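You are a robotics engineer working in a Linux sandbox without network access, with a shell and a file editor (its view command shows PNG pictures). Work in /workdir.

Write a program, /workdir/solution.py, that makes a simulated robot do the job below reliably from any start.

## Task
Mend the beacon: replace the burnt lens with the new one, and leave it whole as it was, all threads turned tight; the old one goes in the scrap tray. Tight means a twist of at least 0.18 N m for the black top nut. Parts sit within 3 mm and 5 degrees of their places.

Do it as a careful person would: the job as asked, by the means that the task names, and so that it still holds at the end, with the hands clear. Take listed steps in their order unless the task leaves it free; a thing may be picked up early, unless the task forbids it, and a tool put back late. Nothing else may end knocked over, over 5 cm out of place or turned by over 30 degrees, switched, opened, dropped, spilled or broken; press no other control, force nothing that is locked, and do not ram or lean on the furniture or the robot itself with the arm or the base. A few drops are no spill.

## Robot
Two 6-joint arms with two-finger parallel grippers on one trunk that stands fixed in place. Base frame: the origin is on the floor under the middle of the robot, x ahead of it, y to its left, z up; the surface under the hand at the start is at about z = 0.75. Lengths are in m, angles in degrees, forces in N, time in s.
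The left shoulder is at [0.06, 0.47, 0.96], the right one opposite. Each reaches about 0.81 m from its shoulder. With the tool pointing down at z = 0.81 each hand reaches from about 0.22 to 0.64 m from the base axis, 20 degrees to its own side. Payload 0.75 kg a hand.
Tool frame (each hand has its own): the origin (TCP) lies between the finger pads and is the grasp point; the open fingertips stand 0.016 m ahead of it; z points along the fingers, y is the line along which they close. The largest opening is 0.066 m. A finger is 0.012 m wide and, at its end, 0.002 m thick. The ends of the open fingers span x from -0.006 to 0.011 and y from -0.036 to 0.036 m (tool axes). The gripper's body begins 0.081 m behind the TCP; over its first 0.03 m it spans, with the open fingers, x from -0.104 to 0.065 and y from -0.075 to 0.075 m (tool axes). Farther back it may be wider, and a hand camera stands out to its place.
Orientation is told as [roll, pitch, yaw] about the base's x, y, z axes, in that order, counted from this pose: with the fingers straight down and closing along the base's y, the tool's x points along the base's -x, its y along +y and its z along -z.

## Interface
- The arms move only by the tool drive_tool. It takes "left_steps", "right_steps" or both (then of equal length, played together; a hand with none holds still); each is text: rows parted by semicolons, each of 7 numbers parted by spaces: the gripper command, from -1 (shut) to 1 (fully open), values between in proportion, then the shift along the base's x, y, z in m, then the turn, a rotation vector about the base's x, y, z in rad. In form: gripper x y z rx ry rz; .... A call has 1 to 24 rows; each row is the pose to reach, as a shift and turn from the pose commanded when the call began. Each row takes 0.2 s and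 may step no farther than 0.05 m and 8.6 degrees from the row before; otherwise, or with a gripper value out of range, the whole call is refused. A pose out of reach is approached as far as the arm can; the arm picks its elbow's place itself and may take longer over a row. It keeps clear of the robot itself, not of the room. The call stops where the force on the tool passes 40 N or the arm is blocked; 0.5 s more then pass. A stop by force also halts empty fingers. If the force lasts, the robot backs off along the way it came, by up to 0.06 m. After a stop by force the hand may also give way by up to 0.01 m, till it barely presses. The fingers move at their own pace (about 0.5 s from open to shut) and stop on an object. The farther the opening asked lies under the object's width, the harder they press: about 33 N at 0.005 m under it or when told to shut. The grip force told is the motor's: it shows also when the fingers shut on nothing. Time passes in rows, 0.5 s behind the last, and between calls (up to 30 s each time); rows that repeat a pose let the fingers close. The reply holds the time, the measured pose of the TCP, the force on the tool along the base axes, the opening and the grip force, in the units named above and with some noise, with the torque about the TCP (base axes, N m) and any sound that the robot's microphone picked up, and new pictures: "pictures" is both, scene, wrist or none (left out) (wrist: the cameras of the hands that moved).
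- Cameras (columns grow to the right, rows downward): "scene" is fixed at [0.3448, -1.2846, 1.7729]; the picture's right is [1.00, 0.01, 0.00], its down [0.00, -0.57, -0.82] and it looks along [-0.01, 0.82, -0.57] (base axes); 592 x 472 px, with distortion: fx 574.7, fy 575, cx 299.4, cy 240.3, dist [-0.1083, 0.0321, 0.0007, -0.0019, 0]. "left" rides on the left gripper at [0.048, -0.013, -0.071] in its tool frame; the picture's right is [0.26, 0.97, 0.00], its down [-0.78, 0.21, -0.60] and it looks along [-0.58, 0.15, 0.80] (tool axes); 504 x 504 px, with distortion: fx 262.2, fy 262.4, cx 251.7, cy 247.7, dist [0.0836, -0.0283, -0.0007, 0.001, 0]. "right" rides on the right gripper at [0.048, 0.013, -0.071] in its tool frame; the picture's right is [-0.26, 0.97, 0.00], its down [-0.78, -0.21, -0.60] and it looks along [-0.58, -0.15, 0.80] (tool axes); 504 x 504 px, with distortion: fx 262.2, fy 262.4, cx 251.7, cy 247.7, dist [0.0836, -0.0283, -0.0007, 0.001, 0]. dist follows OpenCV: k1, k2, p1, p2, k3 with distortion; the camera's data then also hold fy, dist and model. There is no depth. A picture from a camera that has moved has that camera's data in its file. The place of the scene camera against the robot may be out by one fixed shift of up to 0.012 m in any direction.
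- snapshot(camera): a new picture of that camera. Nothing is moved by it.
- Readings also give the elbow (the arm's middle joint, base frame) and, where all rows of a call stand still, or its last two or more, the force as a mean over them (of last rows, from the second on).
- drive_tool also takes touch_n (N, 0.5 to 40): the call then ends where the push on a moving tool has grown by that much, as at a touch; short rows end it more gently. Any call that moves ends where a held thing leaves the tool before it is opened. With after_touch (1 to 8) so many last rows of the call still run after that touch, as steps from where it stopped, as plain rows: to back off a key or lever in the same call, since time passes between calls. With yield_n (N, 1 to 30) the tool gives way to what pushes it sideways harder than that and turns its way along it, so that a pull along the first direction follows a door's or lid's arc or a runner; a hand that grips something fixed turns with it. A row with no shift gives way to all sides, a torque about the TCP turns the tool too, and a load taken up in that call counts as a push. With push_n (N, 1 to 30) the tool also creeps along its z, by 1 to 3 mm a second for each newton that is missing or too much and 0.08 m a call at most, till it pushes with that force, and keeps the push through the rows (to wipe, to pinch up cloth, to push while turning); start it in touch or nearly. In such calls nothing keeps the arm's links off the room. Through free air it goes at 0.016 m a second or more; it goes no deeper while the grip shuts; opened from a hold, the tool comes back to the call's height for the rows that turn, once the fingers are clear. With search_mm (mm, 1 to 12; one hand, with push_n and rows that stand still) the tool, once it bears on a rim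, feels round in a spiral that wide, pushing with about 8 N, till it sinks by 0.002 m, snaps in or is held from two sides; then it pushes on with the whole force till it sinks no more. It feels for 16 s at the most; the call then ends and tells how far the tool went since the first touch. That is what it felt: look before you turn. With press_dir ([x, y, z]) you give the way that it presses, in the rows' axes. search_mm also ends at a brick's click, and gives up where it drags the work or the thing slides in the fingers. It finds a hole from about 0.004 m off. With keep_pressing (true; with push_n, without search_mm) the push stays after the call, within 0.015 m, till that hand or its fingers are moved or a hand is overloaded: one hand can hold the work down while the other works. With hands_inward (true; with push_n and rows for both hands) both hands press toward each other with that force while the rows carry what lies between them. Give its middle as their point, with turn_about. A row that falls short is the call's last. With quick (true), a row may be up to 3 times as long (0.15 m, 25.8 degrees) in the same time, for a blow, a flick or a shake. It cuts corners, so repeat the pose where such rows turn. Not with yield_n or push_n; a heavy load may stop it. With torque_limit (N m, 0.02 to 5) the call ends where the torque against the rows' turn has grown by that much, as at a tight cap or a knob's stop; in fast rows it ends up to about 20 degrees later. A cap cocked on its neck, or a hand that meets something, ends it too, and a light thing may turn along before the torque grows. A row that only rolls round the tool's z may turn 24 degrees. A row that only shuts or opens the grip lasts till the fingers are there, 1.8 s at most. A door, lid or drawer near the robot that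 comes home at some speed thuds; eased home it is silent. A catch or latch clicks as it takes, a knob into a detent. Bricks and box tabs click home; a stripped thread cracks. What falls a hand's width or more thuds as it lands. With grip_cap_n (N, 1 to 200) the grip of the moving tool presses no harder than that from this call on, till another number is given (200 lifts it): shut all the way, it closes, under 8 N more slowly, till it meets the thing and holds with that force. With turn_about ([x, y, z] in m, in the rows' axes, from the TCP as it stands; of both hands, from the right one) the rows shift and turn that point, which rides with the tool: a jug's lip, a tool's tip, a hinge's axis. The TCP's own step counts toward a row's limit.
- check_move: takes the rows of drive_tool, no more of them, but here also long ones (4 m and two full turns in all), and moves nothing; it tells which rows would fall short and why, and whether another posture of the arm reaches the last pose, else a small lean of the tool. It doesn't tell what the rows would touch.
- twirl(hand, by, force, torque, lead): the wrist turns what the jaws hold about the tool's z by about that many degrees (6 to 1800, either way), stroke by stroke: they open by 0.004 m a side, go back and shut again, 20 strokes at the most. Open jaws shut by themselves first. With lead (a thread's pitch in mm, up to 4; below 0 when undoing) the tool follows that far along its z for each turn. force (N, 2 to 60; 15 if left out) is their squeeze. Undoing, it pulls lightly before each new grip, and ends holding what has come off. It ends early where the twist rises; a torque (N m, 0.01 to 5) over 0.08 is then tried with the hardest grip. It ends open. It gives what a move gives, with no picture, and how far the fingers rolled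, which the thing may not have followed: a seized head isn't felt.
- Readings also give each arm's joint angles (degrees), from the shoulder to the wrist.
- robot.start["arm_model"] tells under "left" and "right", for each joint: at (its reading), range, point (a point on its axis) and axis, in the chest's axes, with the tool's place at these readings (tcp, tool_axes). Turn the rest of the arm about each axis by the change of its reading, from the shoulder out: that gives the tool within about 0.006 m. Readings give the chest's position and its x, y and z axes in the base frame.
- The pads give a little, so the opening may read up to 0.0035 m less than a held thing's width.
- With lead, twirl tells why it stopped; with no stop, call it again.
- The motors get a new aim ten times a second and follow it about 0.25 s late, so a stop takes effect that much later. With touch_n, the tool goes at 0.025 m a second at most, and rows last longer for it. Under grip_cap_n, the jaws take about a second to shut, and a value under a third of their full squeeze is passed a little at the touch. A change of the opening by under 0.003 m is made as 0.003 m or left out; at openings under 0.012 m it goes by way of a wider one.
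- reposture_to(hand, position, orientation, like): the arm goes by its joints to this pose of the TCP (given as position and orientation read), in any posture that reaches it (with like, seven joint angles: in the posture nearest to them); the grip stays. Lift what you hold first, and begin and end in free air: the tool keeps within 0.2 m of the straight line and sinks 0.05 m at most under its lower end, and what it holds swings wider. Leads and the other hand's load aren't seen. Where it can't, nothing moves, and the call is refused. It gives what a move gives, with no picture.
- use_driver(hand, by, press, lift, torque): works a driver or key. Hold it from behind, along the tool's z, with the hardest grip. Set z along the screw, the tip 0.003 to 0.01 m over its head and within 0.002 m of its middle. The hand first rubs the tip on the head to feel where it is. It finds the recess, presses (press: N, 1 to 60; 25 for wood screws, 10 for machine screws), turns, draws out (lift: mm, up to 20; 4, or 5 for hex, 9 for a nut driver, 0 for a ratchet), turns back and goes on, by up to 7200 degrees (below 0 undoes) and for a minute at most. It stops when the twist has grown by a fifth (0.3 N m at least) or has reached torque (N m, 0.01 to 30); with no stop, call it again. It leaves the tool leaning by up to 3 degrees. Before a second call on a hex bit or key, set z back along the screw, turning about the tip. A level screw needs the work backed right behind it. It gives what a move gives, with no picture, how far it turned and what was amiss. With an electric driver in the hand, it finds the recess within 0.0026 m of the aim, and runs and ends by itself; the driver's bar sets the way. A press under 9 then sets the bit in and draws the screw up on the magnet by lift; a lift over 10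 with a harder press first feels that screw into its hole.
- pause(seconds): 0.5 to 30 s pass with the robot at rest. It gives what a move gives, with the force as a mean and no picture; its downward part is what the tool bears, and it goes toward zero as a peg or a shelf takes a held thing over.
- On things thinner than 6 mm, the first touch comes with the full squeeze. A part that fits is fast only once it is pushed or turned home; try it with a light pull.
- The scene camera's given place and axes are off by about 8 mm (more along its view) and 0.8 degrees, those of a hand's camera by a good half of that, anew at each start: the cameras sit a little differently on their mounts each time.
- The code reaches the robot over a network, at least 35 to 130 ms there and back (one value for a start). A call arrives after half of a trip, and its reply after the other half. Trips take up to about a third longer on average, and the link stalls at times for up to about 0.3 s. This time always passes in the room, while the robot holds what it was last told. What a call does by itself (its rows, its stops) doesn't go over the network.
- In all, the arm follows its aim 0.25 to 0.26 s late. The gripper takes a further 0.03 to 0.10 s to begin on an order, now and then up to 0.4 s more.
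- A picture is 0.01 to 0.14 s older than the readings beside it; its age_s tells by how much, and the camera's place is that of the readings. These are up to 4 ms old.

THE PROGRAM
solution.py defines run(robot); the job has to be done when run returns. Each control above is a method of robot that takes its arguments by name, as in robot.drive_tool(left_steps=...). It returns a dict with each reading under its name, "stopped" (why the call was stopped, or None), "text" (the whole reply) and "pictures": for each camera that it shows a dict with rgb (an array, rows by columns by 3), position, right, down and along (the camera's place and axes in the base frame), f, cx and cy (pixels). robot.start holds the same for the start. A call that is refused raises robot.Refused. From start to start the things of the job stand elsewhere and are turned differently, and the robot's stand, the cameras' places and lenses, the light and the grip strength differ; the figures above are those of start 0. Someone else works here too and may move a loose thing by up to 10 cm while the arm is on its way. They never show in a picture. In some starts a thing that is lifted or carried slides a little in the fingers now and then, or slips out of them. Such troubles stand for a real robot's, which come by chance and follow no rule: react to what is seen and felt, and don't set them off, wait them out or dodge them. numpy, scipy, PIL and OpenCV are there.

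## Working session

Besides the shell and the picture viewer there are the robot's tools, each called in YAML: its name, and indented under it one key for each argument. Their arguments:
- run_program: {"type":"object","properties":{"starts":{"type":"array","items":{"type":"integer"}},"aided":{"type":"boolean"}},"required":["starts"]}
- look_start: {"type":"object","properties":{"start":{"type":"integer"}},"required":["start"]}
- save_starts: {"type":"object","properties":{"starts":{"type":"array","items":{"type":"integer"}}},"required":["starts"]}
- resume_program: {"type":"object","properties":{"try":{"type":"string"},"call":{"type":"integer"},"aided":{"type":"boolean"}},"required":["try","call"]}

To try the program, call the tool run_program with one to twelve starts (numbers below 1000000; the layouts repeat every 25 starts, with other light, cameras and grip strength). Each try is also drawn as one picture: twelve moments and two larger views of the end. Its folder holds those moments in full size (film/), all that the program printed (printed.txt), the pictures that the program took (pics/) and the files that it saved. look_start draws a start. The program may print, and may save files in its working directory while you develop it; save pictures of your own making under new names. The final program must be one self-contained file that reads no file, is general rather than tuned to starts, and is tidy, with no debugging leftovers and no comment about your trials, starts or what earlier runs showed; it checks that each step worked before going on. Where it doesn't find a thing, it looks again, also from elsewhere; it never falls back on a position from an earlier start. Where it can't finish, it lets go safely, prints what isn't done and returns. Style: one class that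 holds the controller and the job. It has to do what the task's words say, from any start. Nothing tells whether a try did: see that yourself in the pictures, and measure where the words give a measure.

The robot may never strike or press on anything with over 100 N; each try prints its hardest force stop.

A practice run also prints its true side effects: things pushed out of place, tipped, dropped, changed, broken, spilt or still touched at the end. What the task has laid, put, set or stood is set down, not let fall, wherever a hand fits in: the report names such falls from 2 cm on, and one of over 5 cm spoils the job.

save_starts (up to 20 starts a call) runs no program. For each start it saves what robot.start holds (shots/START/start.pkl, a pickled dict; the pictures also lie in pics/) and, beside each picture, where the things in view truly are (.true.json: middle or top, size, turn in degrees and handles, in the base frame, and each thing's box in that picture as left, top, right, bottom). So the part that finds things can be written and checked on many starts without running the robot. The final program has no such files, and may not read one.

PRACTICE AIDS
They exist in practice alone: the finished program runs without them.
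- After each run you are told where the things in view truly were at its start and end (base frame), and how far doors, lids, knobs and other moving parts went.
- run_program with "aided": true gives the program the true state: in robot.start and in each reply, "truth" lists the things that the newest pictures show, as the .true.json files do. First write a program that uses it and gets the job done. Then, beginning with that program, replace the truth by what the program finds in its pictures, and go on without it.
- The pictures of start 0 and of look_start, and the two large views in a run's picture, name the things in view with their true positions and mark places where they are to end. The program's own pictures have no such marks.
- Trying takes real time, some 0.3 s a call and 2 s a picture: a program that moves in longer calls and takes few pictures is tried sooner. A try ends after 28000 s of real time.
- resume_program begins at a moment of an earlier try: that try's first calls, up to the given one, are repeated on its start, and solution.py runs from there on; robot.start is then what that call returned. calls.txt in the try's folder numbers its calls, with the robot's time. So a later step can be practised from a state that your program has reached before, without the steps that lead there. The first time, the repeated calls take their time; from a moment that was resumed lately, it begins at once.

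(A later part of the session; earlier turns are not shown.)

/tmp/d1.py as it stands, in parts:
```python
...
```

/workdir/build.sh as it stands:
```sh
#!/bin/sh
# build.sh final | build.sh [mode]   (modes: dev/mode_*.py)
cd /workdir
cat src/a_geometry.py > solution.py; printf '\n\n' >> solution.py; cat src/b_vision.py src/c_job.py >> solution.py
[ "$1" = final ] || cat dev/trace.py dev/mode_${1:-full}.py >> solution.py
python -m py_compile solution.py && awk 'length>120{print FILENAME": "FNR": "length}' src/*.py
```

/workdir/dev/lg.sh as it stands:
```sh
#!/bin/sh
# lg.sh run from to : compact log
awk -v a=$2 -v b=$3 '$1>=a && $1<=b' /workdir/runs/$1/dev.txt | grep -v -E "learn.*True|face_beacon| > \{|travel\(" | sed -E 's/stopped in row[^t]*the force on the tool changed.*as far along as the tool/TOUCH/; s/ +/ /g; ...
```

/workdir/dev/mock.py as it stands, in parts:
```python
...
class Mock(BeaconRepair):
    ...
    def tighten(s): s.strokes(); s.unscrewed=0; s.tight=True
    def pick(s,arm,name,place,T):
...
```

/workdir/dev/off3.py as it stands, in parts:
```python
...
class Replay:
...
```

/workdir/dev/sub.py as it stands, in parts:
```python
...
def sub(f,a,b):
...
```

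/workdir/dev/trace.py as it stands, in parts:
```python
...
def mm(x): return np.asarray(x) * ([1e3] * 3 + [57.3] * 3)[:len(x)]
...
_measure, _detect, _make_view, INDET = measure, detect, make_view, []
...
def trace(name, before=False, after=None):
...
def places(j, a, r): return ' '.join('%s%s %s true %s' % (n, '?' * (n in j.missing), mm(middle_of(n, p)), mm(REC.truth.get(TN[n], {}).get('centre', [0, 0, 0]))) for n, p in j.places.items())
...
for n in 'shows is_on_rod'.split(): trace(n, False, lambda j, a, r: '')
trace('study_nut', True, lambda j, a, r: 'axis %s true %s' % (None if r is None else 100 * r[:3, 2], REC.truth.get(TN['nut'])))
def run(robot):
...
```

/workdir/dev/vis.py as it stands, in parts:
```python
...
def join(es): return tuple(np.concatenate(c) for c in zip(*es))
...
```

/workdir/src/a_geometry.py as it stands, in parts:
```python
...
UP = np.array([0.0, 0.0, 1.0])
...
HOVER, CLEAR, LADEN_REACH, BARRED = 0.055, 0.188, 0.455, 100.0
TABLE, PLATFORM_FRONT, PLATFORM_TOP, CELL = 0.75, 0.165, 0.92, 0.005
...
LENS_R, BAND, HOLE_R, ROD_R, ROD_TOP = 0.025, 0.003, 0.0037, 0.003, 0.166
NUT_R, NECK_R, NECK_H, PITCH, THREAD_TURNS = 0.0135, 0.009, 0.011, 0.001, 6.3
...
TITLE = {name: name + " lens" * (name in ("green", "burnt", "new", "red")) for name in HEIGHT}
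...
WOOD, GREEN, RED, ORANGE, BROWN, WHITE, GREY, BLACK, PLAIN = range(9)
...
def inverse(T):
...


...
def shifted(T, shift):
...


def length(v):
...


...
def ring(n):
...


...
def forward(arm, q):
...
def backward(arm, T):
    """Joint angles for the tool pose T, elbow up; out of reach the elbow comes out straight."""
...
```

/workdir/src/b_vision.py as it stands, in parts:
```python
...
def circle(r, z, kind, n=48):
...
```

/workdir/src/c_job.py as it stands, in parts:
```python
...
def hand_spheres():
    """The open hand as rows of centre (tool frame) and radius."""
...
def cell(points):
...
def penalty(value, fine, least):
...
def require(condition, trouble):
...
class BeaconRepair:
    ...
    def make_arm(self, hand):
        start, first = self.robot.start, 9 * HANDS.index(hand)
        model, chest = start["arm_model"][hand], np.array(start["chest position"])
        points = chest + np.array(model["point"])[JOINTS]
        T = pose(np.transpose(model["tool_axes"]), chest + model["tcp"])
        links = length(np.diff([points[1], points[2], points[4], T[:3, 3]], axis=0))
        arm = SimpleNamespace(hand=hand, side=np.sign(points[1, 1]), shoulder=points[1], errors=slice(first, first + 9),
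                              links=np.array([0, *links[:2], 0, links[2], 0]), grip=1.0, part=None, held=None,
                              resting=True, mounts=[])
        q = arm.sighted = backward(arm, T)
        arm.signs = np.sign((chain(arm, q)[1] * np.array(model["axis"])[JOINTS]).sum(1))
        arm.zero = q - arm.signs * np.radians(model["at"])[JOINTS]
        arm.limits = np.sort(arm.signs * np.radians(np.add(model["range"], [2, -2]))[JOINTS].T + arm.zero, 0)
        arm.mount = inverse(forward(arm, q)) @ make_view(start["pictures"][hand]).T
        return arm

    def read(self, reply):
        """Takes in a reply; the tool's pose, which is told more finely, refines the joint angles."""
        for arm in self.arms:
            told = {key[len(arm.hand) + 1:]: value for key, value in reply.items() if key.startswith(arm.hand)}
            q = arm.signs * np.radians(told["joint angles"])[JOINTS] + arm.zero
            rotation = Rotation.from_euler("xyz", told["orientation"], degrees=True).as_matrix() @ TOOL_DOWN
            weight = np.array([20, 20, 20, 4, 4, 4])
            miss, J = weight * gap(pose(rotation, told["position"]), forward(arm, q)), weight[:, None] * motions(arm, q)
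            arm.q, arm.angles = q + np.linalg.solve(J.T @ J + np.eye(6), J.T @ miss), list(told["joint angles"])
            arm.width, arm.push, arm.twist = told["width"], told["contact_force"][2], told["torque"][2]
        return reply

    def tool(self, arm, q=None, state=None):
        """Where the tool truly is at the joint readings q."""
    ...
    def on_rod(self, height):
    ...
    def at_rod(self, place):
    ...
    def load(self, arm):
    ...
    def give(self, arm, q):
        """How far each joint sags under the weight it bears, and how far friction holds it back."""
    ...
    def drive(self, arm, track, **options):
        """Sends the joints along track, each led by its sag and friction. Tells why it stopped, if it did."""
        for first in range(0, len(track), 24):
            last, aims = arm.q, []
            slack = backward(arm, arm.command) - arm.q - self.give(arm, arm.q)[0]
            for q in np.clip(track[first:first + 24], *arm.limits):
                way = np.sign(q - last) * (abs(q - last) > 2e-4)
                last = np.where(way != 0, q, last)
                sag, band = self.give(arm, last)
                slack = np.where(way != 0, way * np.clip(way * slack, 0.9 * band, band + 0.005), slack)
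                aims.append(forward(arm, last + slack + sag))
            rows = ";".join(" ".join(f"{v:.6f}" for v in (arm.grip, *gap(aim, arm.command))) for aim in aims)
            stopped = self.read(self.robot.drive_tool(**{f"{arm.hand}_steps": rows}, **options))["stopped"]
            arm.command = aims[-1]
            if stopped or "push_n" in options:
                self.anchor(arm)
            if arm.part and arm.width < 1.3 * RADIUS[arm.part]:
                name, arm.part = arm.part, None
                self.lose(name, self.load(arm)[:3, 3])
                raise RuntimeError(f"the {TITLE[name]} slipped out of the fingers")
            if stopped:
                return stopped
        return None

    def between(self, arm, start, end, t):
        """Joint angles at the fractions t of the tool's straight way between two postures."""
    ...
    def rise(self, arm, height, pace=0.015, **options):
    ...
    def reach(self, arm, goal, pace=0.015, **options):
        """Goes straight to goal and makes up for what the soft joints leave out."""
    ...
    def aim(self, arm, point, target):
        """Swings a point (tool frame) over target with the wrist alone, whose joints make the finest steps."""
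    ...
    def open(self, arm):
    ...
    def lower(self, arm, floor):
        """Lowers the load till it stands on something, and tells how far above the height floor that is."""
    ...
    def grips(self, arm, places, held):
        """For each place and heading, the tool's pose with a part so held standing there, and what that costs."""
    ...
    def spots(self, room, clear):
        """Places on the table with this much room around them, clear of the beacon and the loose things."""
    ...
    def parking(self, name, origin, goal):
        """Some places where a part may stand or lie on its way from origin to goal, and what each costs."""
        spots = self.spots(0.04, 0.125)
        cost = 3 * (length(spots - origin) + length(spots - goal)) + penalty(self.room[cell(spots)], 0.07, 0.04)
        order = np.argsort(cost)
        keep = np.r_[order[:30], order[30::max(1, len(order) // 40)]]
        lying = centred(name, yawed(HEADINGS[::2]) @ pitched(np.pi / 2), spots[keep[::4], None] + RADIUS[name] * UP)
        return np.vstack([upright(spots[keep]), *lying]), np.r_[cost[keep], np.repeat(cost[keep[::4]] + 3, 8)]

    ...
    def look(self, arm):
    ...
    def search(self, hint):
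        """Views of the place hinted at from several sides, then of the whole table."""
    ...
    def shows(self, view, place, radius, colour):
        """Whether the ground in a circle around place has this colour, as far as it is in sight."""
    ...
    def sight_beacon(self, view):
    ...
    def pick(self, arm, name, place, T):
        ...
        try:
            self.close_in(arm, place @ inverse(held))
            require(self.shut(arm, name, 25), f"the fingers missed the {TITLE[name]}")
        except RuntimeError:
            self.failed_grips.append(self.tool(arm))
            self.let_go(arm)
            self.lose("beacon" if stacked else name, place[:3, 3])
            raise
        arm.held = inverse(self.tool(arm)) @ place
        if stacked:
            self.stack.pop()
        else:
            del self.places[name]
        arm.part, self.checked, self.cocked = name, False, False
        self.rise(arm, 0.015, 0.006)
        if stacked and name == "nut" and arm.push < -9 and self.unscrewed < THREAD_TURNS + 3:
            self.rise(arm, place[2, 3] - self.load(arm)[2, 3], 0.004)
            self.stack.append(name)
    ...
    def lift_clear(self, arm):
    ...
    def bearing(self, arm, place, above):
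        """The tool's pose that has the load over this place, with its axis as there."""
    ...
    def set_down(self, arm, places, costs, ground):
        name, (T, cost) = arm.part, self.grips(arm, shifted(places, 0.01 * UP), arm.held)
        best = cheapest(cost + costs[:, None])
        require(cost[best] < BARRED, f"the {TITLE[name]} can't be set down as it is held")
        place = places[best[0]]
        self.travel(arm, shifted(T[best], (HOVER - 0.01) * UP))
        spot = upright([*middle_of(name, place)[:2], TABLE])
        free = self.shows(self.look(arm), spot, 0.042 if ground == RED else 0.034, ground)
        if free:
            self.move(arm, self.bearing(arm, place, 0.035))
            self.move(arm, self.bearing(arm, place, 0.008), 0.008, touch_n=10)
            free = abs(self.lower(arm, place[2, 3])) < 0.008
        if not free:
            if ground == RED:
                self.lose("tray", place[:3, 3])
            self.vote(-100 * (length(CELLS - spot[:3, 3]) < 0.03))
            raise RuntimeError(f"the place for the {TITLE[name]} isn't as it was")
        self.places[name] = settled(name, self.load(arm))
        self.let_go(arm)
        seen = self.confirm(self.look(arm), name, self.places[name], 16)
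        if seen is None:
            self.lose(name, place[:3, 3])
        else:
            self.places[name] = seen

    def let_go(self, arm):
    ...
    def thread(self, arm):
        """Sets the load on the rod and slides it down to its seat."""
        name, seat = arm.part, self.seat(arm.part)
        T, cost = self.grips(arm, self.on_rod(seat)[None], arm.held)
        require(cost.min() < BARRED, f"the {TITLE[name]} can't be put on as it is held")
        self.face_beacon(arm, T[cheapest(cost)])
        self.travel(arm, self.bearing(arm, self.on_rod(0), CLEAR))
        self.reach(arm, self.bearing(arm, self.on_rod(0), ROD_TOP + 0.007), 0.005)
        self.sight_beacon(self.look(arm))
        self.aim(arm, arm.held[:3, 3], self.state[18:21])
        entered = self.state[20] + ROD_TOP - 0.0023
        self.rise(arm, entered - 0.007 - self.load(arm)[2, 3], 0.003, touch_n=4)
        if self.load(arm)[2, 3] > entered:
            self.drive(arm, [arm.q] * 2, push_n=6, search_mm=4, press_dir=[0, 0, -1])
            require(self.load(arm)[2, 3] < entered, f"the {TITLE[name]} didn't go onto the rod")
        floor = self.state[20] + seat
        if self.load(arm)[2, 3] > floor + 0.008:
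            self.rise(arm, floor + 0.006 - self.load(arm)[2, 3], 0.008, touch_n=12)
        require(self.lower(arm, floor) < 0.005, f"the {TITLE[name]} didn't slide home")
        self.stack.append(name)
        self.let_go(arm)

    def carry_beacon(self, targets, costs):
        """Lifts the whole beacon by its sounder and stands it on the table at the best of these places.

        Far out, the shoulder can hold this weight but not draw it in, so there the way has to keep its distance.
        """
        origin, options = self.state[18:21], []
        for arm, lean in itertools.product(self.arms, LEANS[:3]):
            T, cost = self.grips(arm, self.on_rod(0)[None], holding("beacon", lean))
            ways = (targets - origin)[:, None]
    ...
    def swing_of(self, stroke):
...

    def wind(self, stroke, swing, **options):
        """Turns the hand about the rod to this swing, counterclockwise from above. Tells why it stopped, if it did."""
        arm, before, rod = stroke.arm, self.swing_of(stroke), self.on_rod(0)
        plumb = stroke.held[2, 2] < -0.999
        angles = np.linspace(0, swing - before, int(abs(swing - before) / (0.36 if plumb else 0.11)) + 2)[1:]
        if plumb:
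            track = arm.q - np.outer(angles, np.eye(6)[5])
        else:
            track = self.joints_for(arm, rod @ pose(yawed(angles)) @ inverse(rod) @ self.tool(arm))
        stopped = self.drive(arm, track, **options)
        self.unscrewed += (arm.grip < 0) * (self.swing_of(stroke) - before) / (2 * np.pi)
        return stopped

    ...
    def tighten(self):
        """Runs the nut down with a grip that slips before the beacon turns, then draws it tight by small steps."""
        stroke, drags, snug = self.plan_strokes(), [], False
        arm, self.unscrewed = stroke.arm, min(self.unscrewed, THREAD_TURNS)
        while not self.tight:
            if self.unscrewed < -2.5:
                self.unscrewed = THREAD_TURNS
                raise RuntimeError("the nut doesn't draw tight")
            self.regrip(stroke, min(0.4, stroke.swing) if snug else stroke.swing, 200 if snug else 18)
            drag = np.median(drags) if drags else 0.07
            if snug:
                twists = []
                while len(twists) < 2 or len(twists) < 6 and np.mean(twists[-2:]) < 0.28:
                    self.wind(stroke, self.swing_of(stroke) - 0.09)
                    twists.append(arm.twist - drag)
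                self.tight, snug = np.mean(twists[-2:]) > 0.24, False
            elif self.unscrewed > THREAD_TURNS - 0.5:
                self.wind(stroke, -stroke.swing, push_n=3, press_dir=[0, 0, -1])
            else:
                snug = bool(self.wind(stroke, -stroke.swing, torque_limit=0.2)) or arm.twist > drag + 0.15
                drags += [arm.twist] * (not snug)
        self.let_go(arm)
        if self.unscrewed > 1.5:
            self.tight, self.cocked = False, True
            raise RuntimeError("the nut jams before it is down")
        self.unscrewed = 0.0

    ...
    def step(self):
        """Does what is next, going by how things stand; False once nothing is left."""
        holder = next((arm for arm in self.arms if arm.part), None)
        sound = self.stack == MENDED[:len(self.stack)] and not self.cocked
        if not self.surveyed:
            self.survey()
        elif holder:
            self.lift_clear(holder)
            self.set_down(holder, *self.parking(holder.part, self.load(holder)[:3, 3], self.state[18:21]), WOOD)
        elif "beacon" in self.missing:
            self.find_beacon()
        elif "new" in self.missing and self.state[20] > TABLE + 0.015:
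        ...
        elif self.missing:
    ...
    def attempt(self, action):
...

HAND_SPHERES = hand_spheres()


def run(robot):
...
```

```bash
cd /workdir; cat > /tmp/s2.py <<'E'
import sys,glob,re,numpy as np
for d in sorted(sum([glob.glob(f'/workdir/runs/{a}*') for a in sys.argv[1:]],[])):
    L=open(d+'/dev.txt').read().split('\n'); i=[k for k,l in enumerate(L) if 'tighten()' in l]
    if not i: continue
    out=[]; y=None; drags=[]
    for l in L[i[0]:]:
        m=re.search(r'learn.*true \[(.*)\] (\S+) tilt',l)
        if m:
            p=np.array(m.group(1).split()[:2],float); a=float(m.group(2))
            if y is None: y0,p0=a,p
            elif abs(a-y)>1.5: out.append('<%d>'%(a-y))
            y=a
        if 'plan_strokes' in l: out.append(l.split('->')[1].split('  ')[-1][-24:].replace('swing ','').replace('lean ','l'))
        if 'wind(' in l and 'w 2' in l:
            M=float(l.split()[-1]); F=float(l.split()[-3])
            if 'torque_limit' in l:
                if 'stopped' in l: out.append('S(%s)'%re.search(r'turns (\S+)',l).group(1))
                else: drags.append(M)
            elif 'push_n' not in l: out.append('%.2f/%d'%(M,F))
    print(d[14:],'drag %.2f'%np.median(drags),' '.join(out),'| total %d deg %d mm'%(y-y0,np.hypot(*(p-p0))))
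E
python3 /tmp/s2.py 023 024 025; cat > /tmp/s3.py <<'E'
import sys,glob,re,numpy as np
for d in sorted(sum([glob.glob(f'/workdir/runs/{a}*') for a in sys.argv[1:]],[])):
    L=[l for l in open(d+'/dev.txt').read().split('\n') if 'learn' in l and 'true' in l]
    t=[(int(l.split()[0]),float(re.search(r'\] (\S+) tilt',l).group(1))) for l in L]
    print(d[14:],[(n,int(a-b)) for (n,a),(_,b) in zip(t[1:],t) if abs(a-b)>2.5])
E
python3 /tmp/s3.py 024 025
```

```text
023_start9 drag 0.06 left 135 l0 S(0.28) <-4> 0.31/0 0.30/2 0.47/0 | total -5 deg 2 mm
024_start0 drag 0.06 right 63 l20 S(0.20) 0.37/0 0.44/0 | total -1 deg 1 mm
024_start10 drag 0.04 left 135 l0 <-2> S(0.20) 0.37/0 0.41/0 | total -1 deg 1 mm
024_start12 drag 0.05 left 135 l0 <-3> <-2> S(0.12) <-2> 0.47/0 0.52/1 | total -9 deg 5 mm
024_start14 drag 0.05 left 135 l0 S(0.20) 0.37/0 0.39/0 | total -2 deg 1 mm
024_start18 drag 0.06 left 135 l0 S(0.11) <-2> 0.32/0 0.37/0 | total -2 deg 2 mm
024_start22 drag 0.06 left 135 l0 <-4> S(0.14) 0.34/0 0.39/0 | total -3 deg 3 mm
024_start5 drag 0.07 left 72 l12 S(0.19) 0.34/-1 0.41/0 | total 1 deg 1 mm
024_start7 drag 0.08 right 72 l20 S(0.22) 0.30/0 0.36/1 0.37/-1 | total 0 deg 2 mm
025_start1 drag 0.06 left 135 l0 S(0.13) <-2> 0.40/0 0.44/0 | total -3 deg 2 mm
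025_start11 drag 0.06 left 135 l0 S(0.19) 0.20/-1 0.29/-1 0.31/0 0.23/-1 0.43/0 0.25/-1 <-19> | total -22 deg 4 mm
025_start13 drag 0.05 left 135 l0 <-3> <-3> S(0.17) 0.46/0 0.50/0 <-2> | total -9 deg 3 mm
025_start14 drag 0.08 left 135 l0 <-2> <-4> S(0.18) 0.39/0 0.44/0 | total -7 deg 5 mm
025_start16 drag 0.07 right 135 l0 <2> S(0.20) 0.36/0 0.42/0 | total 2 deg 2 mm
025_start18 drag 0.06 left 135 l0 S(0.17) 0.30/0 0.38/0 | total 0 deg 2 mm
025_start23 drag 0.07 left 135 l0 <-3> <-3> <-2> <-7> S(0.10) <-12> 0.28/0 0.41/1 0.41/0 <-3> | total -31 deg 19 mm
025_start3 drag 0.07 left 135 l0 S(0.15) <-3> 0.28/0 0.41/0 0.36/0 <-3> | total -5 deg 3 mm
025_start4 drag 0.07 left 135 l0 S(0.26) 0.29/1 0.43/1 | total -3 deg 1 mm
025_start6 drag 0.06 right 135 l0 <-3> S(0.16) 0.08/-4 0.33/1 0.18/-1 0.24/-1 0.21/-1 0.27/-1 <-20> S(0.07) 0.32/2 0.36/5 | total -24 deg 4 mm
025_start8 drag 0.05 right 135 l0 <-4> S(0.10) 0.37/0 0.45/0 | total -4 deg 3 mm
024_start0 []
024_start1 [(50, 3)]
024_start10 []
024_start12 [(454, -3)]
024_start14 []
024_start15 [(60, 3)]
024_start18 []
024_start22 [(427, -4)]
024_start23 []
024_start3 []
024_start5 []
024_start7 []
025_start1 []
025_start11 [(463, -19)]
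025_start13 [(329, -3), (337, -3)]
025_start14 [(366, -4)]
025_start15 []
025_start16 []
025_start18 []
025_start23 [(386, -3), (391, -3), (420, -7), (455, -12), (469, -3)]
025_start3 [(378, -3), (389, -3)]
025_start4 [(341, 8)]
025_start6 [(460, -3), (479, -20)]
025_start8 [(382, -4)]
```

```bash
cd /workdir; cat > /tmp/r1.py <<'E'
exec(open('/tmp/d1.py').read().split("if __name__")[0])
r=Replay('025_start15'); j=r.j; arm=j.arms[0]
calls=pickle.load(open('/workdir/runs/025_start15/calls.pkl','rb')); j.read(calls[245][2]); arm.part='new'
print(mm(j.corner), {n:mm(p[:3,3]) for n,p in j.places.items()}, j.missing)
sp,c=j.parking('new',j.load(arm)[:3,3],j.state[18:21]); T,cost=j.grips(arm,shifted(sp,.01*UP),arm.held)
up=sp[:,2,2]>.9
for s,a,b in list(zip(sp[up],c[up],cost.min(1)[up]))[:70]: print(mm(s[:3,3])[:2],'%.1f %.0f'%(a,b),end='; ')
im=np.clip(j.room/0.08*255,0,255).astype(np.uint8); im=cv2.cvtColor(im,cv2.COLOR_GRAY2BGR)
for s in j.spots(.04,.125): im[cell(s)]=(0,0,255)
for n,p in j.places.items(): cv2.circle(im,tuple(int(v) for v in cell(p[:3,3])[::-1]),5,(0,255,0),1)
cv2.circle(im,tuple(int(v) for v in cell(j.state[18:21])[::-1]),11,(255,0,0),1)
cv2.imwrite('/tmp/m.png',cv2.resize(im[::-1,::-1],None,fx=4,fy=4,interpolation=0))
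E
python3 /tmp/r1.py
```

```text
[300. 410.] {'tray': array([398.84,  37.39, 750.  ]), 'nut': array([486.83, 151.8 , 748.39]), 'sounder': array([468.57, 349.7 , 749.25]), 'red': array([527.67, 228.26, 747.45]), 'burnt': array([396.63,  39.55, 753.66])} set()
[550.  90.] 1.5 927; [530.  90.] 1.5 920; [550.  70.] 1.6 927; [550. 110.] 1.6 926; [570.  90.] 1.7 927; [530.  70.] 1.7 927; [570. 110.] 1.8 926; [550.  50.] 2.1 927; [570.  70.] 2.2 926; [590.  90.] 2.3 926; [530.  50.] 2.4 927; [590. 110.] 2.5 927; [ 390. -150.] 2.6 926; [ 390. -170.] 2.6 928; [ 370. -170.] 2.6 927; [ 410. -170.] 2.6 927; [ 370. -150.] 2.7 927; [ 390. -190.] 2.7 928; [ 430. -170.] 2.7 927; [ 410. -190.] 2.7 927; [ 370. -190.] 2.7 928; [ 430. -190.] 2.7 926; [ 450. -190.] 2.7 927; [570.  50.] 2.7 926; [ 470. -190.] 2.8 927; [ 390. -210.] 2.8 927; [ 410. -210.] 2.8 928; [ 370. -210.] 2.8 927; [ 430. -210.] 2.8 927; [ 370. -130.] 2.8 927; [ 450. -210.] 2.8 928; [ 410. -230.] 2.9 927; [ 450. -230.] 2.9 928; [ 370. -250.] 3.0 927; [ 470. -210.] 3.1 927; [ 410. -270.] 3.2 928; [ 390. -290.] 3.3 928; [ 350. -250.] 3.3 927; [ 450. -270.] 3.4 927; [ 430. -150.] 3.4 927; [ 370. -330.] 3.5 927; [ 390. -350.] 3.6 928; [ 430. -350.] 3.7 928; [ 370. -370.] 3.7 928; [ 410. -390.] 3.9 928; [ 450. -390.] 3.9 928; [ 410. -410.] 4.0 928; [ 350. -370.] 4.0 928; [ 410. -430.] 4.1 928; [ 350. -390.] 4.1 927; [ 370. -450.] 4.2 928; [ 350. -410.] 4.2 928; [ 390. -470.] 4.3 928; [ 450. -470.] 4.3 929; [ 390. -490.] 4.4 928; [ 450. -490.] 4.5 928; [ 450. -330.] 4.5 928; [ 430. -510.] 4.6 928; [ 490. -470.] 4.6 928; [ 430. -530.] 4.7 929; [ 490. -410.] 4.7 927; [ 410. -550.] 4.8 929; [ 450. -550.] 4.8 928; [ 410. -570.] 4.9 928; [ 350. -530.] 5.1 928; [ 450. -570.] 5.1 928; [ 430. -590.] 5.3 929; [ 510. -570.] 5.4 929; 
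```

View /tmp/m.png

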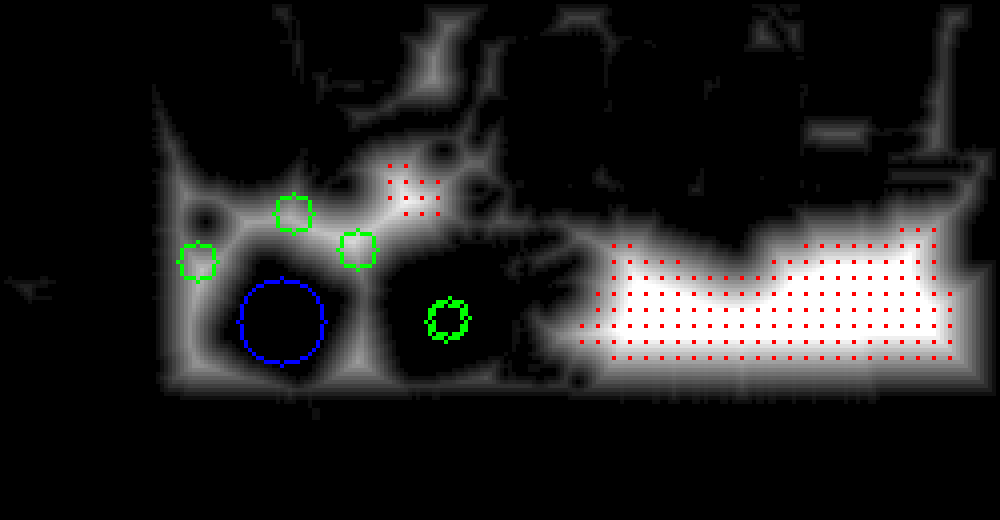

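```bash
cd /workdir; cat > /tmp/s4.py <<'E'
import pickle,sys,glob,re,numpy as np
TN = {'new': 'new lens', 'red': 'red lens', 'burnt': 'burnt lens', 'sounder': 'white sounder', 'nut': 'black top nut'}
out={}
for d in sorted(sum([glob.glob(f'/workdir/runs/{a}*') for a in sys.argv[1:]],[])):
    calls=pickle.load(open(d+'/calls.pkl','rb')); L=open(d+'/dev.txt').read().split('\n')
    for i,l in enumerate(L):
        if 'thread(' not in l: continue
        name=[re.search(r'pick\(\w+, (\w+)',x).group(1) for x in L[:i] if 'pick(' in x][-1]
        r=[k for k in range(i,min(i+24,len(L))) if ' rise(' in L[k] and 'touch_n=4' in L[k]]
        if not r: continue
        x=L[r[0]]; n=int(x.split()[0]); T={}
        for c in calls[:n]:
            for t in c[2].get('truth',[]): T[t['name']]=t
        z=float(re.search(r'foot-B \[(.*?)\]',x).group(1).split()[2])
        out.setdefault(name=='nut',[]).append((z,round(T[TN[name]]['foot_top_z'][0]*1e3-750),'T'*('stopped' in x)+'S'*('search' in L[r[0]+1])))
for k,v in out.items(): print('nut' if k else 'lens',' '.join('%.1f/%d%s'%x for x in sorted(v)))
E
python3 /tmp/s4.py 023 024 025
```

```text
lens 2.6/0T 3.0/0T 4.2/0T 152.1/152 154.2/153 154.5/153 154.7/154 154.7/154 154.8/153 155.2/155 155.4/154 155.5/155 155.7/156T 155.8/155 155.9/155 155.9/156 155.9/156T 156.0/155 156.1/155 156.1/155 156.1/155 156.1/156 156.1/156 156.2/156 156.3/155 156.3/155T 156.3/155T 156.3/155T 156.3/156 156.3/156T 156.3/156T 156.4/155 156.4/156 156.4/156T 156.5/155 156.5/156 156.5/156 156.6/156 156.6/156 156.6/156 156.6/156 156.7/104T 156.7/154 156.7/155 156.7/156 156.7/156 156.7/156 156.8/156 156.9/156 156.9/157 157.0/71 157.1/156 157.2/156T 157.4/157 157.6/157T 157.8/156 158.1/137T 159.2/159 162.1/161T 163.7/163TS 164.2/163TS 165.3/165T 165.4/164TS 166.1/165TS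 166.6/166TS 167.1/166TS 167.5/167TS 168.0/166TS 168.6/168TS 172.1/171TS 174.2/172TS 174.8/172TS 176.8/174TS
nut 160.9/162T 161.3/162T 161.6/162 161.6/162T 161.6/162T 161.8/162T 161.9/162T 162.0/162T 162.1/162T 162.3/163T 162.4/162T 162.4/162T 162.6/162T 163.2/163T 164.1/164TS 164.1/166TS 166.1/165TS 166.4/166TS 166.4/166TS 166.6/162TS
```

```bash
cd /workdir; sh dev/lg.sh 025_start8 278 310 200; echo; sh dev/lg.sh 025_start11 232 246 330 | cut -c1-330;  echo; sh dev/lg.sh 025_start16 218 240 330
```

```text
 278 456 . pic 278 nut score 1.00 share 1.00 like 0.98 moved [-0.8 0.5 -0.7 0.0 -0.1 0.2]
 280 459 reach(right, [448 -111 774] h22 l0, 0.0080, touch_n=15) -> None miss [1.1 0.4 1.2 0.2 -0.2 -0.1]
 286 464 aim(right, [2.0 0.0 9.0], [446.1 -112.0 765.5]) -> None tcp-B [122.6 -15.5 20.7] w 66.0 Fz 0.2 M -0.02
 287 467 shut(right, nut, 25) -> False tcp-B [122.7 -15.7 19.4] w 0.0 Fz 0.5 M -0.01
 290 471 !!! pick RuntimeError('the fingers missed the nut') 
 290 471 recover()
 292 472 find(nut)
 294 476 . pic 294 detect dish merit 0.61 score 0.68 [554.5 143.3 765.2] tilt 2
 294 476 . pic 294 detect nut merit 0.98 score 1.00 [426.7 -12.5 757.3] tilt 0
 294 476 study_nut([425.3 -15.5 761.0])
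 300 494 . pic 297 nut score 1.00 share 1.00 like 0.98 moved [0.6 -3.7 -3.3 -0.5 0.3 -0.6]
 300 494 . pic 300 nut score 1.00 share 1.00 like 0.98 moved [-0.2 -2.3 -0.8 -0.7 0.0 0.1]
 300 494 . pic 297 nut score 0.60 share 1.00 like 0.96 moved [-4.9 -3.7 3.0 0.5 -0.6 0.4]
 300 494 . pic 300 nut score 0.60 share 1.00 like 0.98 moved [0.0 1.8 0.1 -0.8 -0.0 0.1]
 300 494 . pic 297 nut score 0.76 share 1.00 like 0.93 moved [3.6 -4.2 0.9 0.6 0.3 -0.5]
 300 494 . pic 300 nut score 0.40 share 1.00 like 0.90 moved [-8.3 -9.7 -0.5 -0.0 0.0 -0.0]
 300 494 . pic 297 nut score 0.56 share 1.00 like 0.96 moved [6.4 -5.0 3.4 0.9 0.6 -0.6]
 300 494 . pic 300 nut score 0.30 share 1.00 like 0.90 moved [-10.0 -11.2 -2.6 -0.3 0.3 0.1]
 300 494 . pic 297 nut score 0.44 share 1.00 like 0.94 moved [8.8 -8.0 5.2 0.9 0.7 -0.5]
 300 494 . pic 300 nut score 0.36 share 1.00 like 0.82 moved [-12.0 -6.5 -3.5 -0.4 0.1 1.4]
 300 494 . pic 297 nut score 0.48 share 1.00 like 0.96 moved [14.0 -13.3 8.8 1.0 0.5 -0.7]
 300 494 . pic 300 nut score 0.45 share 1.00 like 0.94 moved [2.2 5.5 0.0 -0.5 0.0 1.0]
 300 494 . pic 297 nut score 0.49 share 1.00 like 0.98 moved [19.6 -21.6 10.2 1.0 0.6 -0.6]
 300 494 . pic 300 nut score 0.49 share 1.00 like 0.94 moved [7.0 9.5 3.6 -0.5 0.1 0.7]
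 300 494 . pic 297 nut score 0.57 share 1.00 like 0.94 moved [10.8 -16.1 2.8 1.1 0.5 -1.2]
 300 494 . pic 300 nut score 0.46 share 1.00 like 0.96 moved [8.7 10.0 6.2 -0.6 0.2 0.5]
 300 494 . pic 297 nut score 0.46 share 1.00 like 0.90 moved [-4.3 2.0 -4.8 0.9 0.8 0.1]
 300 494 . pic 300 nut score 0.35 share 1.00 like 0.96 moved [6.2 4.0 3.5 -0.1 0.7 -0.4]
 300 494 . pic 297 nut score 0.46 share 1.00 like 0.86 moved [-9.7 10.0 -5.8 1.0 0.8 -0.2]
 300 494 . pic 300 nut score 0.48 share 1.00 like 0.98 moved [-2.8 -0.6 -6.8 -0.8 1.1 0.2]
 300 494 . pic 297 nut score 0.46 share 1.00 like 0.90 moved [-10.3 12.5 -4.0 0.6 0.5 0.2]
 300 494 . pic 300 nut score 0.56 share 1.00 like 0.98 moved [1.8 0.1 -1.0 -0.1 0.7 -0.1]
 300 494 . pic 297 nut score 0.49 share 1.00 like 0.86 moved [-8.8 9.8 -2.1 1.0 0.8 0.1]
 300 494 . pic 300 nut score 0.71 share 1.00 like 0.98 moved [2.2 -0.0 -0.6 -0.1 0.4 0.0]
 300 494 . pic 297 nut score 0.61 share 1.00 like 0.90 moved [1.5 -3.3 -5.7 1.0 0.8 0.3]
 300 494 . pic 300 nut score 0.76 share 1.00 like 0.98 moved [2.3 0.9 -0.3 -0.1 0.7 0.1]
 300 494 . pic 297 nut score 0.58 share 1.00 like 0.86 moved [1.3 0.3 -6.2 1.0 1.0 0.1]
 300 494 . pic 300 nut score 0.59 share 1.00 like 0.98 moved [3.0 1.2 0.4 -0.1 0.7 0.3]
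 300 494 . pic 297 nut score 0.61 share 1.00 like 0.86 moved [2.8 -0.3 -7.5 1.0 1.0 0.3]
 300 494 . pic 300 nut score 0.53 share 1.00 like 0.98 moved [1.5 0.4 -1.0 0.2 0.8 0.2]
 300 494 . pic 297 nut score 0.67 share 1.00 like 0.94 moved [5.7 -0.6 -10.3 1.0 0.9 0.4]
 300 494 . pic 300 nut score 0.48 share 1.00 like 0.96 moved [-3.4 0.6 -5.4 0.8 1.2 0.0]
 300 494 . pic 297 nut score 0.71 share 1.00 like 0.93 moved [8.8 -0.9 -14.4 0.7 0.8 0.3]
 300 494 . pic 300 nut score 0.53 share 1.00 like 0.98 moved [-5.5 3.3 -8.8 0.8 1.0 -0.1]
 300 494 . pic 297 nut score 0.69 share 1.00 like 0.91 moved [5.9 2.7 -10.9 0.7 0.7 0.4]
 300 494 . pic 300 nut score 0.49 share 1.00 like 0.98 moved [10.7 -10.8 6.9 0.4 0.1 -0.4]
 300 494 . pic 297 nut score 0.60 share 1.00 like 0.90 moved [1.7 4.5 -5.2 0.7 0.6 0.6]
 300 494 . pic 300 nut score 0.48 share 1.00 like 0.94 moved [4.3 -7.1 2.4 0.4 0.0 -0.7]
 300 494 . pic 297 nut score 0.63 share 1.00 like 0.93 moved [3.3 2.0 -6.7 0.4 0.6 0.4]
 300 494 . pic 300 nut score 0.37 share 1.00 like 0.90 moved [-2.9 2.8 -1.6 0.2 -0.2 -1.1]
 300 494 . pic 297 nut score 0.64 share 1.00 like 0.93 moved [2.9 2.4 -5.3 0.4 0.6 0.5]
 300 494 . pic 300 nut score 0.39 share 1.00 like 0.98 moved [3.2 -6.6 -2.1 0.8 0.6 -1.0]
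 300 494 . pic 297 nut score 0.70 share 1.00 like 0.91 moved [8.9 6.3 -12.2 0.4 0.5 0.6]
 300 494 . pic 300 nut score 0.49 share 1.00 like 0.98 moved [-6.3 6.7 -0.7 0.0 -0.0 -0.0]
 300 494 . pic 297 nut score 0.71 share 1.00 like 0.91 moved [8.8 7.9 -10.2 0.4 0.4 0.7]
 300 494 . pic 300 nut score 0.44 share 1.00 like 0.90 moved [-12.8 14.7 3.1 -0.0 0.0 -0.0]
 300 494 . pic 297 nut score 0.62 share 1.00 like 0.94 moved [5.0 5.8 -4.8 0.4 -0.0 0.4]
 300 494 . pic 300 nut score 0.56 share 1.00 like 0.98 moved [-0.8 -1.8 -0.9 0.4 0.4 -0.1]
 300 494 . pic 297 nut score 0.62 share 1.00 like 0.86 moved [2.5 4.6 -1.7 0.4 -0.1 0.4]
 300 494 . pic 300 nut score 0.51 share 1.00 like 0.90 moved [-1.9 0.6 -0.6 0.1 0.5 -0.6]
 300 494 . pic 297 nut score 0.70 share 1.00 like 0.98 moved [2.2 6.7 -0.1 0.4 -0.2 0.4]
 300 494 . pic 300 nut score 0.53 share 1.00 like 0.94 moved [-1.0 0.4 -1.1 0.4 0.7 -0.2]
 300 494 . pic 297 nut score 0.53 share 1.00 like 0.98 moved [3.2 7.8 0.2 0.4 -0.2 0.4]
 300 494 . pic 300 nut score 0.59 share 1.00 like 0.96 moved [1.6 -0.8 -3.8 0.4 0.7 -0.1]
 300 494 . pic 297 nut score 0.54 share 1.00 like 0.98 moved [3.1 7.1 0.8 0.3 -0.3 -0.1]
 300 494 . pic 300 nut score 0.68 share 1.00 like 0.98 moved [3.7 -1.3 -6.6 0.4 0.7 0.0]
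 300 494 . pic 297 nut score 0.40 share 1.00 like 0.86 moved [-13.4 -15.7 1.4 0.4 -0.3 0.3]
 300 494 . pic 300 nut score 0.54 share 1.00 like 0.98 moved [4.4 -1.1 -8.2 0.4 0.7 0.2]
 300 494 . pic 297 nut score 0.49 share 1.00 like 0.90 moved [-7.3 -10.0 0.2 0.3 -0.2 -0.2]
 300 494 . pic 300 nut score 0.44 share 1.00 like 0.98 moved [0.9 0.5 -3.5 0.4 0.7 0.3]
 300 494 . pic 297 nut score 0.52 share 1.00 like 0.90 moved [7.8 10.0 6.2 0.1 -0.4 0.7]
 300 494 . pic 300 nut score 0.45 share 1.00 like 0.93 moved [-1.9 -2.0 0.1 -0.2 0.9 -0.1]
 300 494 . pic 297 nut score 0.54 share 1.00 like 0.90 moved [13.4 13.7 10.7 0.4 -0.4 0.1]
 300 494 . pic 300 nut score 0.55 share 1.00 like 0.93 moved [-0.8 -2.8 -1.2 -0.2 0.5 -0.1]
 300 494 . pic 297 nut score 0.53 share 1.00 like 0.93 moved [-1.2 -0.4 -0.9 -0.1 0.3 -0.2]
 300 494 . pic 300 nut score 0.57 share 1.00 like 0.98 moved [4.1 0.2 -7.7 -0.5 0.7 -0.2]
 300 494 . pic 297 nut score 0.48 share 1.00 like 0.94 moved [11.8 5.5 12.0 0.2 0.3 -0.5]
 300 494 . pic 300 nut score 0.56 share 1.00 like 0.98 moved [0.4 -0.6 -3.2 -0.5 0.7 -0.1]
 300 494 . pic 297 nut score 0.51 share 1.00 like 0.93 moved [8.0 1.0 8.1 0.2 0.3 -0.4]
 300 494 . pic 300 nut score 0.61 share 1.00 like 0.95 moved [1.0 -0.3 -3.6 -0.5 0.7 0.0]
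 300 494 . pic 297 nut score 0.62 share 1.00 like 0.96 moved [4.0 -2.0 2.9 0.6 0.0 -0.6]
 300 494 . pic 300 nut score 0.49 share 1.00 like 0.90 moved [-1.4 -0.9 -1.6 -0.5 0.7 0.2]
 300 494 . pic 297 nut score 0.84 share 1.00 like 0.93 moved [5.0 -3.3 3.6 0.6 0.1 -0.5]
 300 494 . pic 300 nut score 0.54 share 1.00 like 0.98 moved [-1.7 0.3 -1.4 -0.5 0.7 0.3]
 300 494 . pic 297 nut score 0.95 share 1.00 like 0.93 moved [4.6 -3.2 2.6 0.6 0.2 -0.5]
 300 494 . pic 300 nut score 0.35 share 1.00 like 0.86 moved [-8.6 -10.2 1.3 -0.4 0.2 -0.4]
 300 494 study_nut ends -> [425 -18 750] h-0 l0 axis [0.0 0.0 100.0] true {'name': 'black top nut', 'centre': [0.42, -0.015, 0.761], 'size': [0.028, 0.028, 0.022], 'yaw': 143.0, 'tilt': 0, 'foot_top_z
 300 494 find ends -> None tray [354.3 -316.7 764.0] true [353.0 -313.0 764.0] nut [424.5 -18.1 761.0] true [420.0 -15.0 761.0] burnt [353.7 -316.8 770.4] true [350.0 -314.0 770.0]
 300 494 shift(nut)
 300 494 pick(right, nut, [425 -18 750] h-0 l0, [425 -20 775] h112 l10)
 302 501 . pic 302 nut score 0.97 share 1.00 like 0.98 moved [-1.1 -0.6 -1.1 -1.3 0.8 0.2]
 304 504 reach(right, [424 -20 775] h112 l10, 0.0080, touch_n=15) -> None miss [0.4 -0.0 0.4 0.2 0.2 -0.3]
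 304 504 aim(right, [2.0 0.0 9.0], [424.5 -20.8 765.7]) -> None tcp-B [99.4 75.4 24.7] w 66.0 Fz 1.7 M -0.02
 305 506 shut(right, nut, 25) -> True tcp-B [99.2 77.4 24.3] w 26.4 Fz 1.1 M -0.03
 306 508 rise(right, 0.0150, 0.0060) -> None tcp-B [99.8 77.5 38.2] w 26.4 Fz -1.5 M -0.02 foot-B [99.8 76.8 14.1] tilt [-0.2 0.1]
 307 510 rise(right, 0.0411, 0.0100) -> None tcp-B [99.8 77.1 78.9] w 26.4 Fz -1.5 M 0.02 foot-B [99.8 76.3 54.8] tilt [-0.2 0.3]
 308 510 . pic 308 nut score 0.97 share 0.78 like 0.96 moved [-0.0 1.5 -1.2 1.4 -0.3 -0.0]
 308 510 thread(right)

 234 416 shift(red)
 234 416 pick(left, red, [230 291 751] h46 l0, [234 291 779] h1 l15)
 236 421 . pic 236 red score 0.05 share 1.00 like 0.04 moved [7.8 -1.7 -7.6 1.4 -2.1 0.1]
 236 421 !!! pick RuntimeError("the red lens isn't where it was") 
 236 421 recover()
 238 423 find(red)
 240 428 . pic 240 detect dish merit 0.54 score 0.78 [478.3 294.7 774.8] tilt 1
 240 428 . pic 240 detect red merit 0.87 score 0.90 [234.5 348.7 763.4] tilt 3
 242 431 . pic 242 detect dish merit 0.56 score 0.75 [481.4 291.5 771.7] tilt 1
 242 431 . pic 242 detect red merit 0.76 score 0.87 [234.2 347.1 762.8] tilt 3
 242 431 find ends -> None tray [290.3 -68.4 764.0] true [295.0 -69.0 764.0] nut [389.8 70.1 758.9] true [395.0 67.0 761.0] sounder [326.0 312.0 762.6] true [331.0 308.0 762.0] red [234.2 347.2 763.0] true [239.0 344.0 766.0] burnt [291.9 -66.9 766.9] true [297.0 -71.0 770.0]
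 242 431 shift(red)
 242 431 pick(left, red, [234 347 747] h-0 l0, [238 346 775] h-23 l15)
 244 436 . pic 244 red score 0.98 share 1.00 like 0.60 moved [-1.6 0.8 3.9 0.2 0.0 0.1]
 246 440 reach(left, [237 346 779] h-23 l15, 0.0080, touch_n=15) -> None miss [0.8 -0.1 0.6 0.1 -0.2 -0.1]

 220 366 . pic 220 burnt score 0.91 share 1.00 like 0.87 moved [0.7 -0.3 -0.7 -0.6 -0.2 -0.2]
 220 366 set_down ends -> None new [440.0 22.0 763.7] true [440.0 20.0 766.0] tray [453.4 -246.4 764.0] true [454.0 -249.0 764.0] nut [351.1 28.7 761.9] true [354.0 26.0 761.0] sounder [350.5 -170.3 762.4] true [352.0 -173.0 762.0] red [450.0 -393.3 765.5] true [449.0 -395.0 766.0] burnt [453.2 -247.8 770.7] true [454.0 -251.0 7
 220 366 shift(new)
 220 366 pick(left, new, [440 22 748] h0 l0, [440 26 776] h-90 l35)
 224 378 . pic 224 new score 0.19 share 0.88 like 0.04 moved [-13.8 30.9 31.1 9.9 11.7 -4.0]
 224 378 !!! pick RuntimeError("the new lens isn't where it was") 
 224 378 recover()
 226 380 find(new)
 228 385 . pic 228 detect new merit 0.96 score 0.98 [518.0 39.3 757.5] tilt 2
 230 388 . pic 230 detect new merit 0.97 score 1.00 [512.4 41.2 763.1] tilt 1
 230 388 find ends -> None new [512.4 41.2 763.1] true [514.0 39.0 766.0] tray [453.4 -246.4 764.0] true [454.0 -249.0 764.0] nut [351.1 28.7 761.9] true [354.0 26.0 761.0] sounder [350.5 -170.3 762.4] true [352.0 -173.0 762.0] red [450.0 -393.3 765.5] true [449.0 -395.0 766.0] burnt [453.2 -247.8 770.7] true [454.0 -251.0 770.0
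 230 388 shift(new)
 230 388 pick(left, new, [512 41 747] h1 l0, [512 45 776] h-89 l35)
 232 393 . pic 232 new score 0.96 share 1.00 like 0.97 moved [-1.1 -0.9 3.5 -0.3 0.0 -0.2]
 234 397 reach(left, [511 44 779] h-89 l35, 0.0080, touch_n=15) -> None miss [-1.0 0.6 -0.3 0.2 0.0 -0.2]
 240 402 aim(left, [2.0 0.0 9.0], [511.4 40.4 770.6]) -> None tcp-B [73.0 118.5 28.4] w 65.9 Fz 0.5 M 0.00
```

```bash
cd /workdir; cat > /tmp/ed3.py <<'E'
exec(open('/workdir/dev/sub.py').read())
sub(C,'''            last, aims = arm.q, []
            slack = backward(arm, arm.command) - arm.q - self.give(arm, arm.q)[0]
''','''            last, aims, lead = arm.q, [], backward(arm, arm.command) - arm.q
            slack = lead - self.give(arm, arm.q)[0]
''')
sub(C,'''                aims.append(forward(arm, last + slack + sag))
''','''                lead = lead + np.clip(slack + sag - lead, -0.04, 0.04)
                aims.append(forward(arm, last + lead))
''')
between(C,'''        self.reach(arm, self.bearing(arm, self.on_rod(0), ROD_TOP + 0.007), 0.005)
''','''        floor = self.state[20] + seat
''','''        require(any(self.feel_for_rod(arm, offset) for offset in PROBES), f"the {TITLE[name]} didn't go onto the rod")
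''')
sub(C,'''    def carry_beacon(self, targets, costs):''','''    def feel_for_rod(self, arm, offset):
        """Lowers the load onto the rod's end, aimed this far off. Tells whether the rod went into its hole."""
        self.reach(arm, self.bearing(arm, self.on_rod(0), ROD_TOP + 0.007), 0.005)
        self.sight_beacon(self.look(arm))
        self.aim(arm, arm.held[:3, 3], self.state[18:21] + offset)
        entered = self.state[20] + ROD_TOP - 0.0023
        for force in (4, 7, 7):
            self.rise(arm, entered - 0.007 - self.load(arm)[2, 3], 0.003, touch_n=force)
            if self.load(arm)[2, 3] < entered:
                return True
        return False

    def put_aside(self, arm):
        """Frees a hand: its load goes onto the table or, with no room in reach, back to where it came from."""
        self.lift_clear(arm)
        spots, costs = self.parking(arm.part, self.load(arm)[:3, 3], self.state[18:21])
        if (self.grips(arm, shifted(spots, 0.01 * UP), arm.held)[1] + costs[:, None]).min() < BARRED:
            self.set_down(arm, spots, costs, WOOD)
        elif self.at_rod(arm.origin) and "nut" not in self.stack:
            self.thread(arm)
        else:
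            self.set_down(arm, arm.origin[None], np.zeros(1), None)

    def carry_beacon(self, targets, costs):''')
sub(C,'''        free = self.shows(self.look(arm), spot, 0.042 if ground == RED else 0.034, ground)
''','''        free = ground is None or self.shows(self.look(arm), spot, 0.042 if ground == RED else 0.034, ground)
''')
sub(C,"        arm.held = inverse(self.tool(arm)) @ place\n        if stacked:","        arm.held, arm.origin = inverse(self.tool(arm)) @ place, place\n        if stacked:")
sub(C,'''                              resting=True, mounts=[])''','''                              origin=None, resting=True, mounts=[])''')
sub(C,'''            self.lift_clear(holder)
            self.set_down(holder, *self.parking(holder.part, self.load(holder)[:3, 3], self.state[18:21]), WOOD)
''','''            self.put_aside(holder)
''')
sub(C,'''        for arm in self.arms:
            if arm.part:
                self.lower(arm, TABLE)
                self.let_go(arm)
''','''        for arm in self.arms:
            for _ in range(3):
                if arm.part:
                    self.attempt(lambda: self.put_aside(arm))
            if arm.part:
                self.lower(arm, TABLE)
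                self.let_go(arm)
''')
sub(C,'''        spots = self.spots(0.04, 0.125)
        cost = 3 * (length(spots - origin) + length(spots - goal)) + penalty(self.room[cell(spots)], 0.07, 0.04)
        order = np.argsort(cost)
        keep = np.r_[order[:30], order[30::max(1, len(order) // 40)]]
''','''        spots = self.spots(0.033, 0.11)
        room, cost = self.room[cell(spots)], 3 * (length(spots - origin) + length(spots - goal))
        cost += penalty(room, 0.07, 0.033) + 8 * ((room < 0.04) | (length(spots - self.state[18:21]) < 0.125))
        order = np.argsort(cost)
        keep = np.r_[order[:30], self.random.permutation(order[30:])[:50]]
''')
sub(C,"HAND_SPHERES = hand_spheres()\n","HAND_SPHERES = hand_spheres()\nPROBES = np.vstack([[0, 0, 0], 0.0014 * ring(5)[[0, 2, 4, 1, 3]], 0.0026 * ring(7)])\n")
# the nut
sub(C,'''    def wind(self, stroke, swing, **options):''','''    def wind(self, stroke, swing, pace=0.36, **options):''')
sub(C,'''        angles = np.linspace(0, swing - before, int(abs(swing - before) / (0.36 if plumb else 0.11)) + 2)[1:]
''','''        angles = np.linspace(0, swing - before, int(abs(swing - before) / (pace if plumb else 0.11)) + 2)[1:]
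''')
between(C,'''                twists = []
''','''            elif self.unscrewed > THREAD_TURNS - 0.5:''','''                twists = [0.0]
                while len(twists) < 3 or len(twists) < 5 and np.mean(twists[-2:]) < 0.27:
                    self.wind(stroke, self.swing_of(stroke) - 0.09)
                    twists = sorted([*twists, arm.twist - drag])
                self.tight, snug = np.mean(twists[-2:]) > 0.24, False
''')
sub(C,'''                snug = bool(self.wind(stroke, -stroke.swing, torque_limit=0.2)) or arm.twist > drag + 0.15
''','''                stopped = self.wind(stroke, -stroke.swing, 0.36 if self.unscrewed > 1.2 else 0.2, torque_limit=0.2)
                snug = bool(stopped) or arm.twist > drag + 0.15
''')
T='/workdir/dev/trace.py'
sub(T,"trace('study_nut', True,","_sn = BeaconRepair.study_nut\ndef _quiet(j, m):\n    INDET.append(1)\n    try: return _sn(j, m)\n    finally: INDET.pop()\nBeaconRepair.study_nut = _quiet\ntrace('feel_for_rod', True, arm0); trace('put_aside', True)\ntrace('study_nut', True,")
E
python3 /tmp/ed3.py; ./build.sh final; ./build.sh; cat dev/sub.py; sed -n '/def thread/,/def feel/p' src/c_job.py
```

```text
A,B,C='/workdir/src/a_geometry.py','/workdir/src/b_vision.py','/workdir/src/c_job.py'
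def sub(f,a,b):
    s=open(f).read(); assert s.count(a)==1,(f,s.count(a),a); open(f,'w').write(s.replace(a,b))
def between(f,a,b,new):
    "replace from the start of a up to (not including) b"
    s=open(f).read(); assert s.count(a)==1,(s.count(a),a); i=s.index(a); k=s.index(b,i+1); open(f,'w').write(s[:i]+new+s[k:])
    def thread(self, arm):
        """Sets the load on the rod and slides it down to its seat."""
        name, seat = arm.part, self.seat(arm.part)
        T, cost = self.grips(arm, self.on_rod(seat)[None], arm.held)
        require(cost.min() < BARRED, f"the {TITLE[name]} can't be put on as it is held")
        self.face_beacon(arm, T[cheapest(cost)])
        self.travel(arm, self.bearing(arm, self.on_rod(0), CLEAR))
        require(any(self.feel_for_rod(arm, offset) for offset in PROBES), f"the {TITLE[name]} didn't go onto the rod")
        floor = self.state[20] + seat
        if self.load(arm)[2, 3] > floor + 0.008:
            self.rise(arm, floor + 0.006 - self.load(arm)[2, 3], 0.008, touch_n=12)
        require(self.lower(arm, floor) < 0.005, f"the {TITLE[name]} didn't slide home")
        self.stack.append(name)
        self.let_go(arm)

    def feel_for_rod(self, arm, offset):
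```

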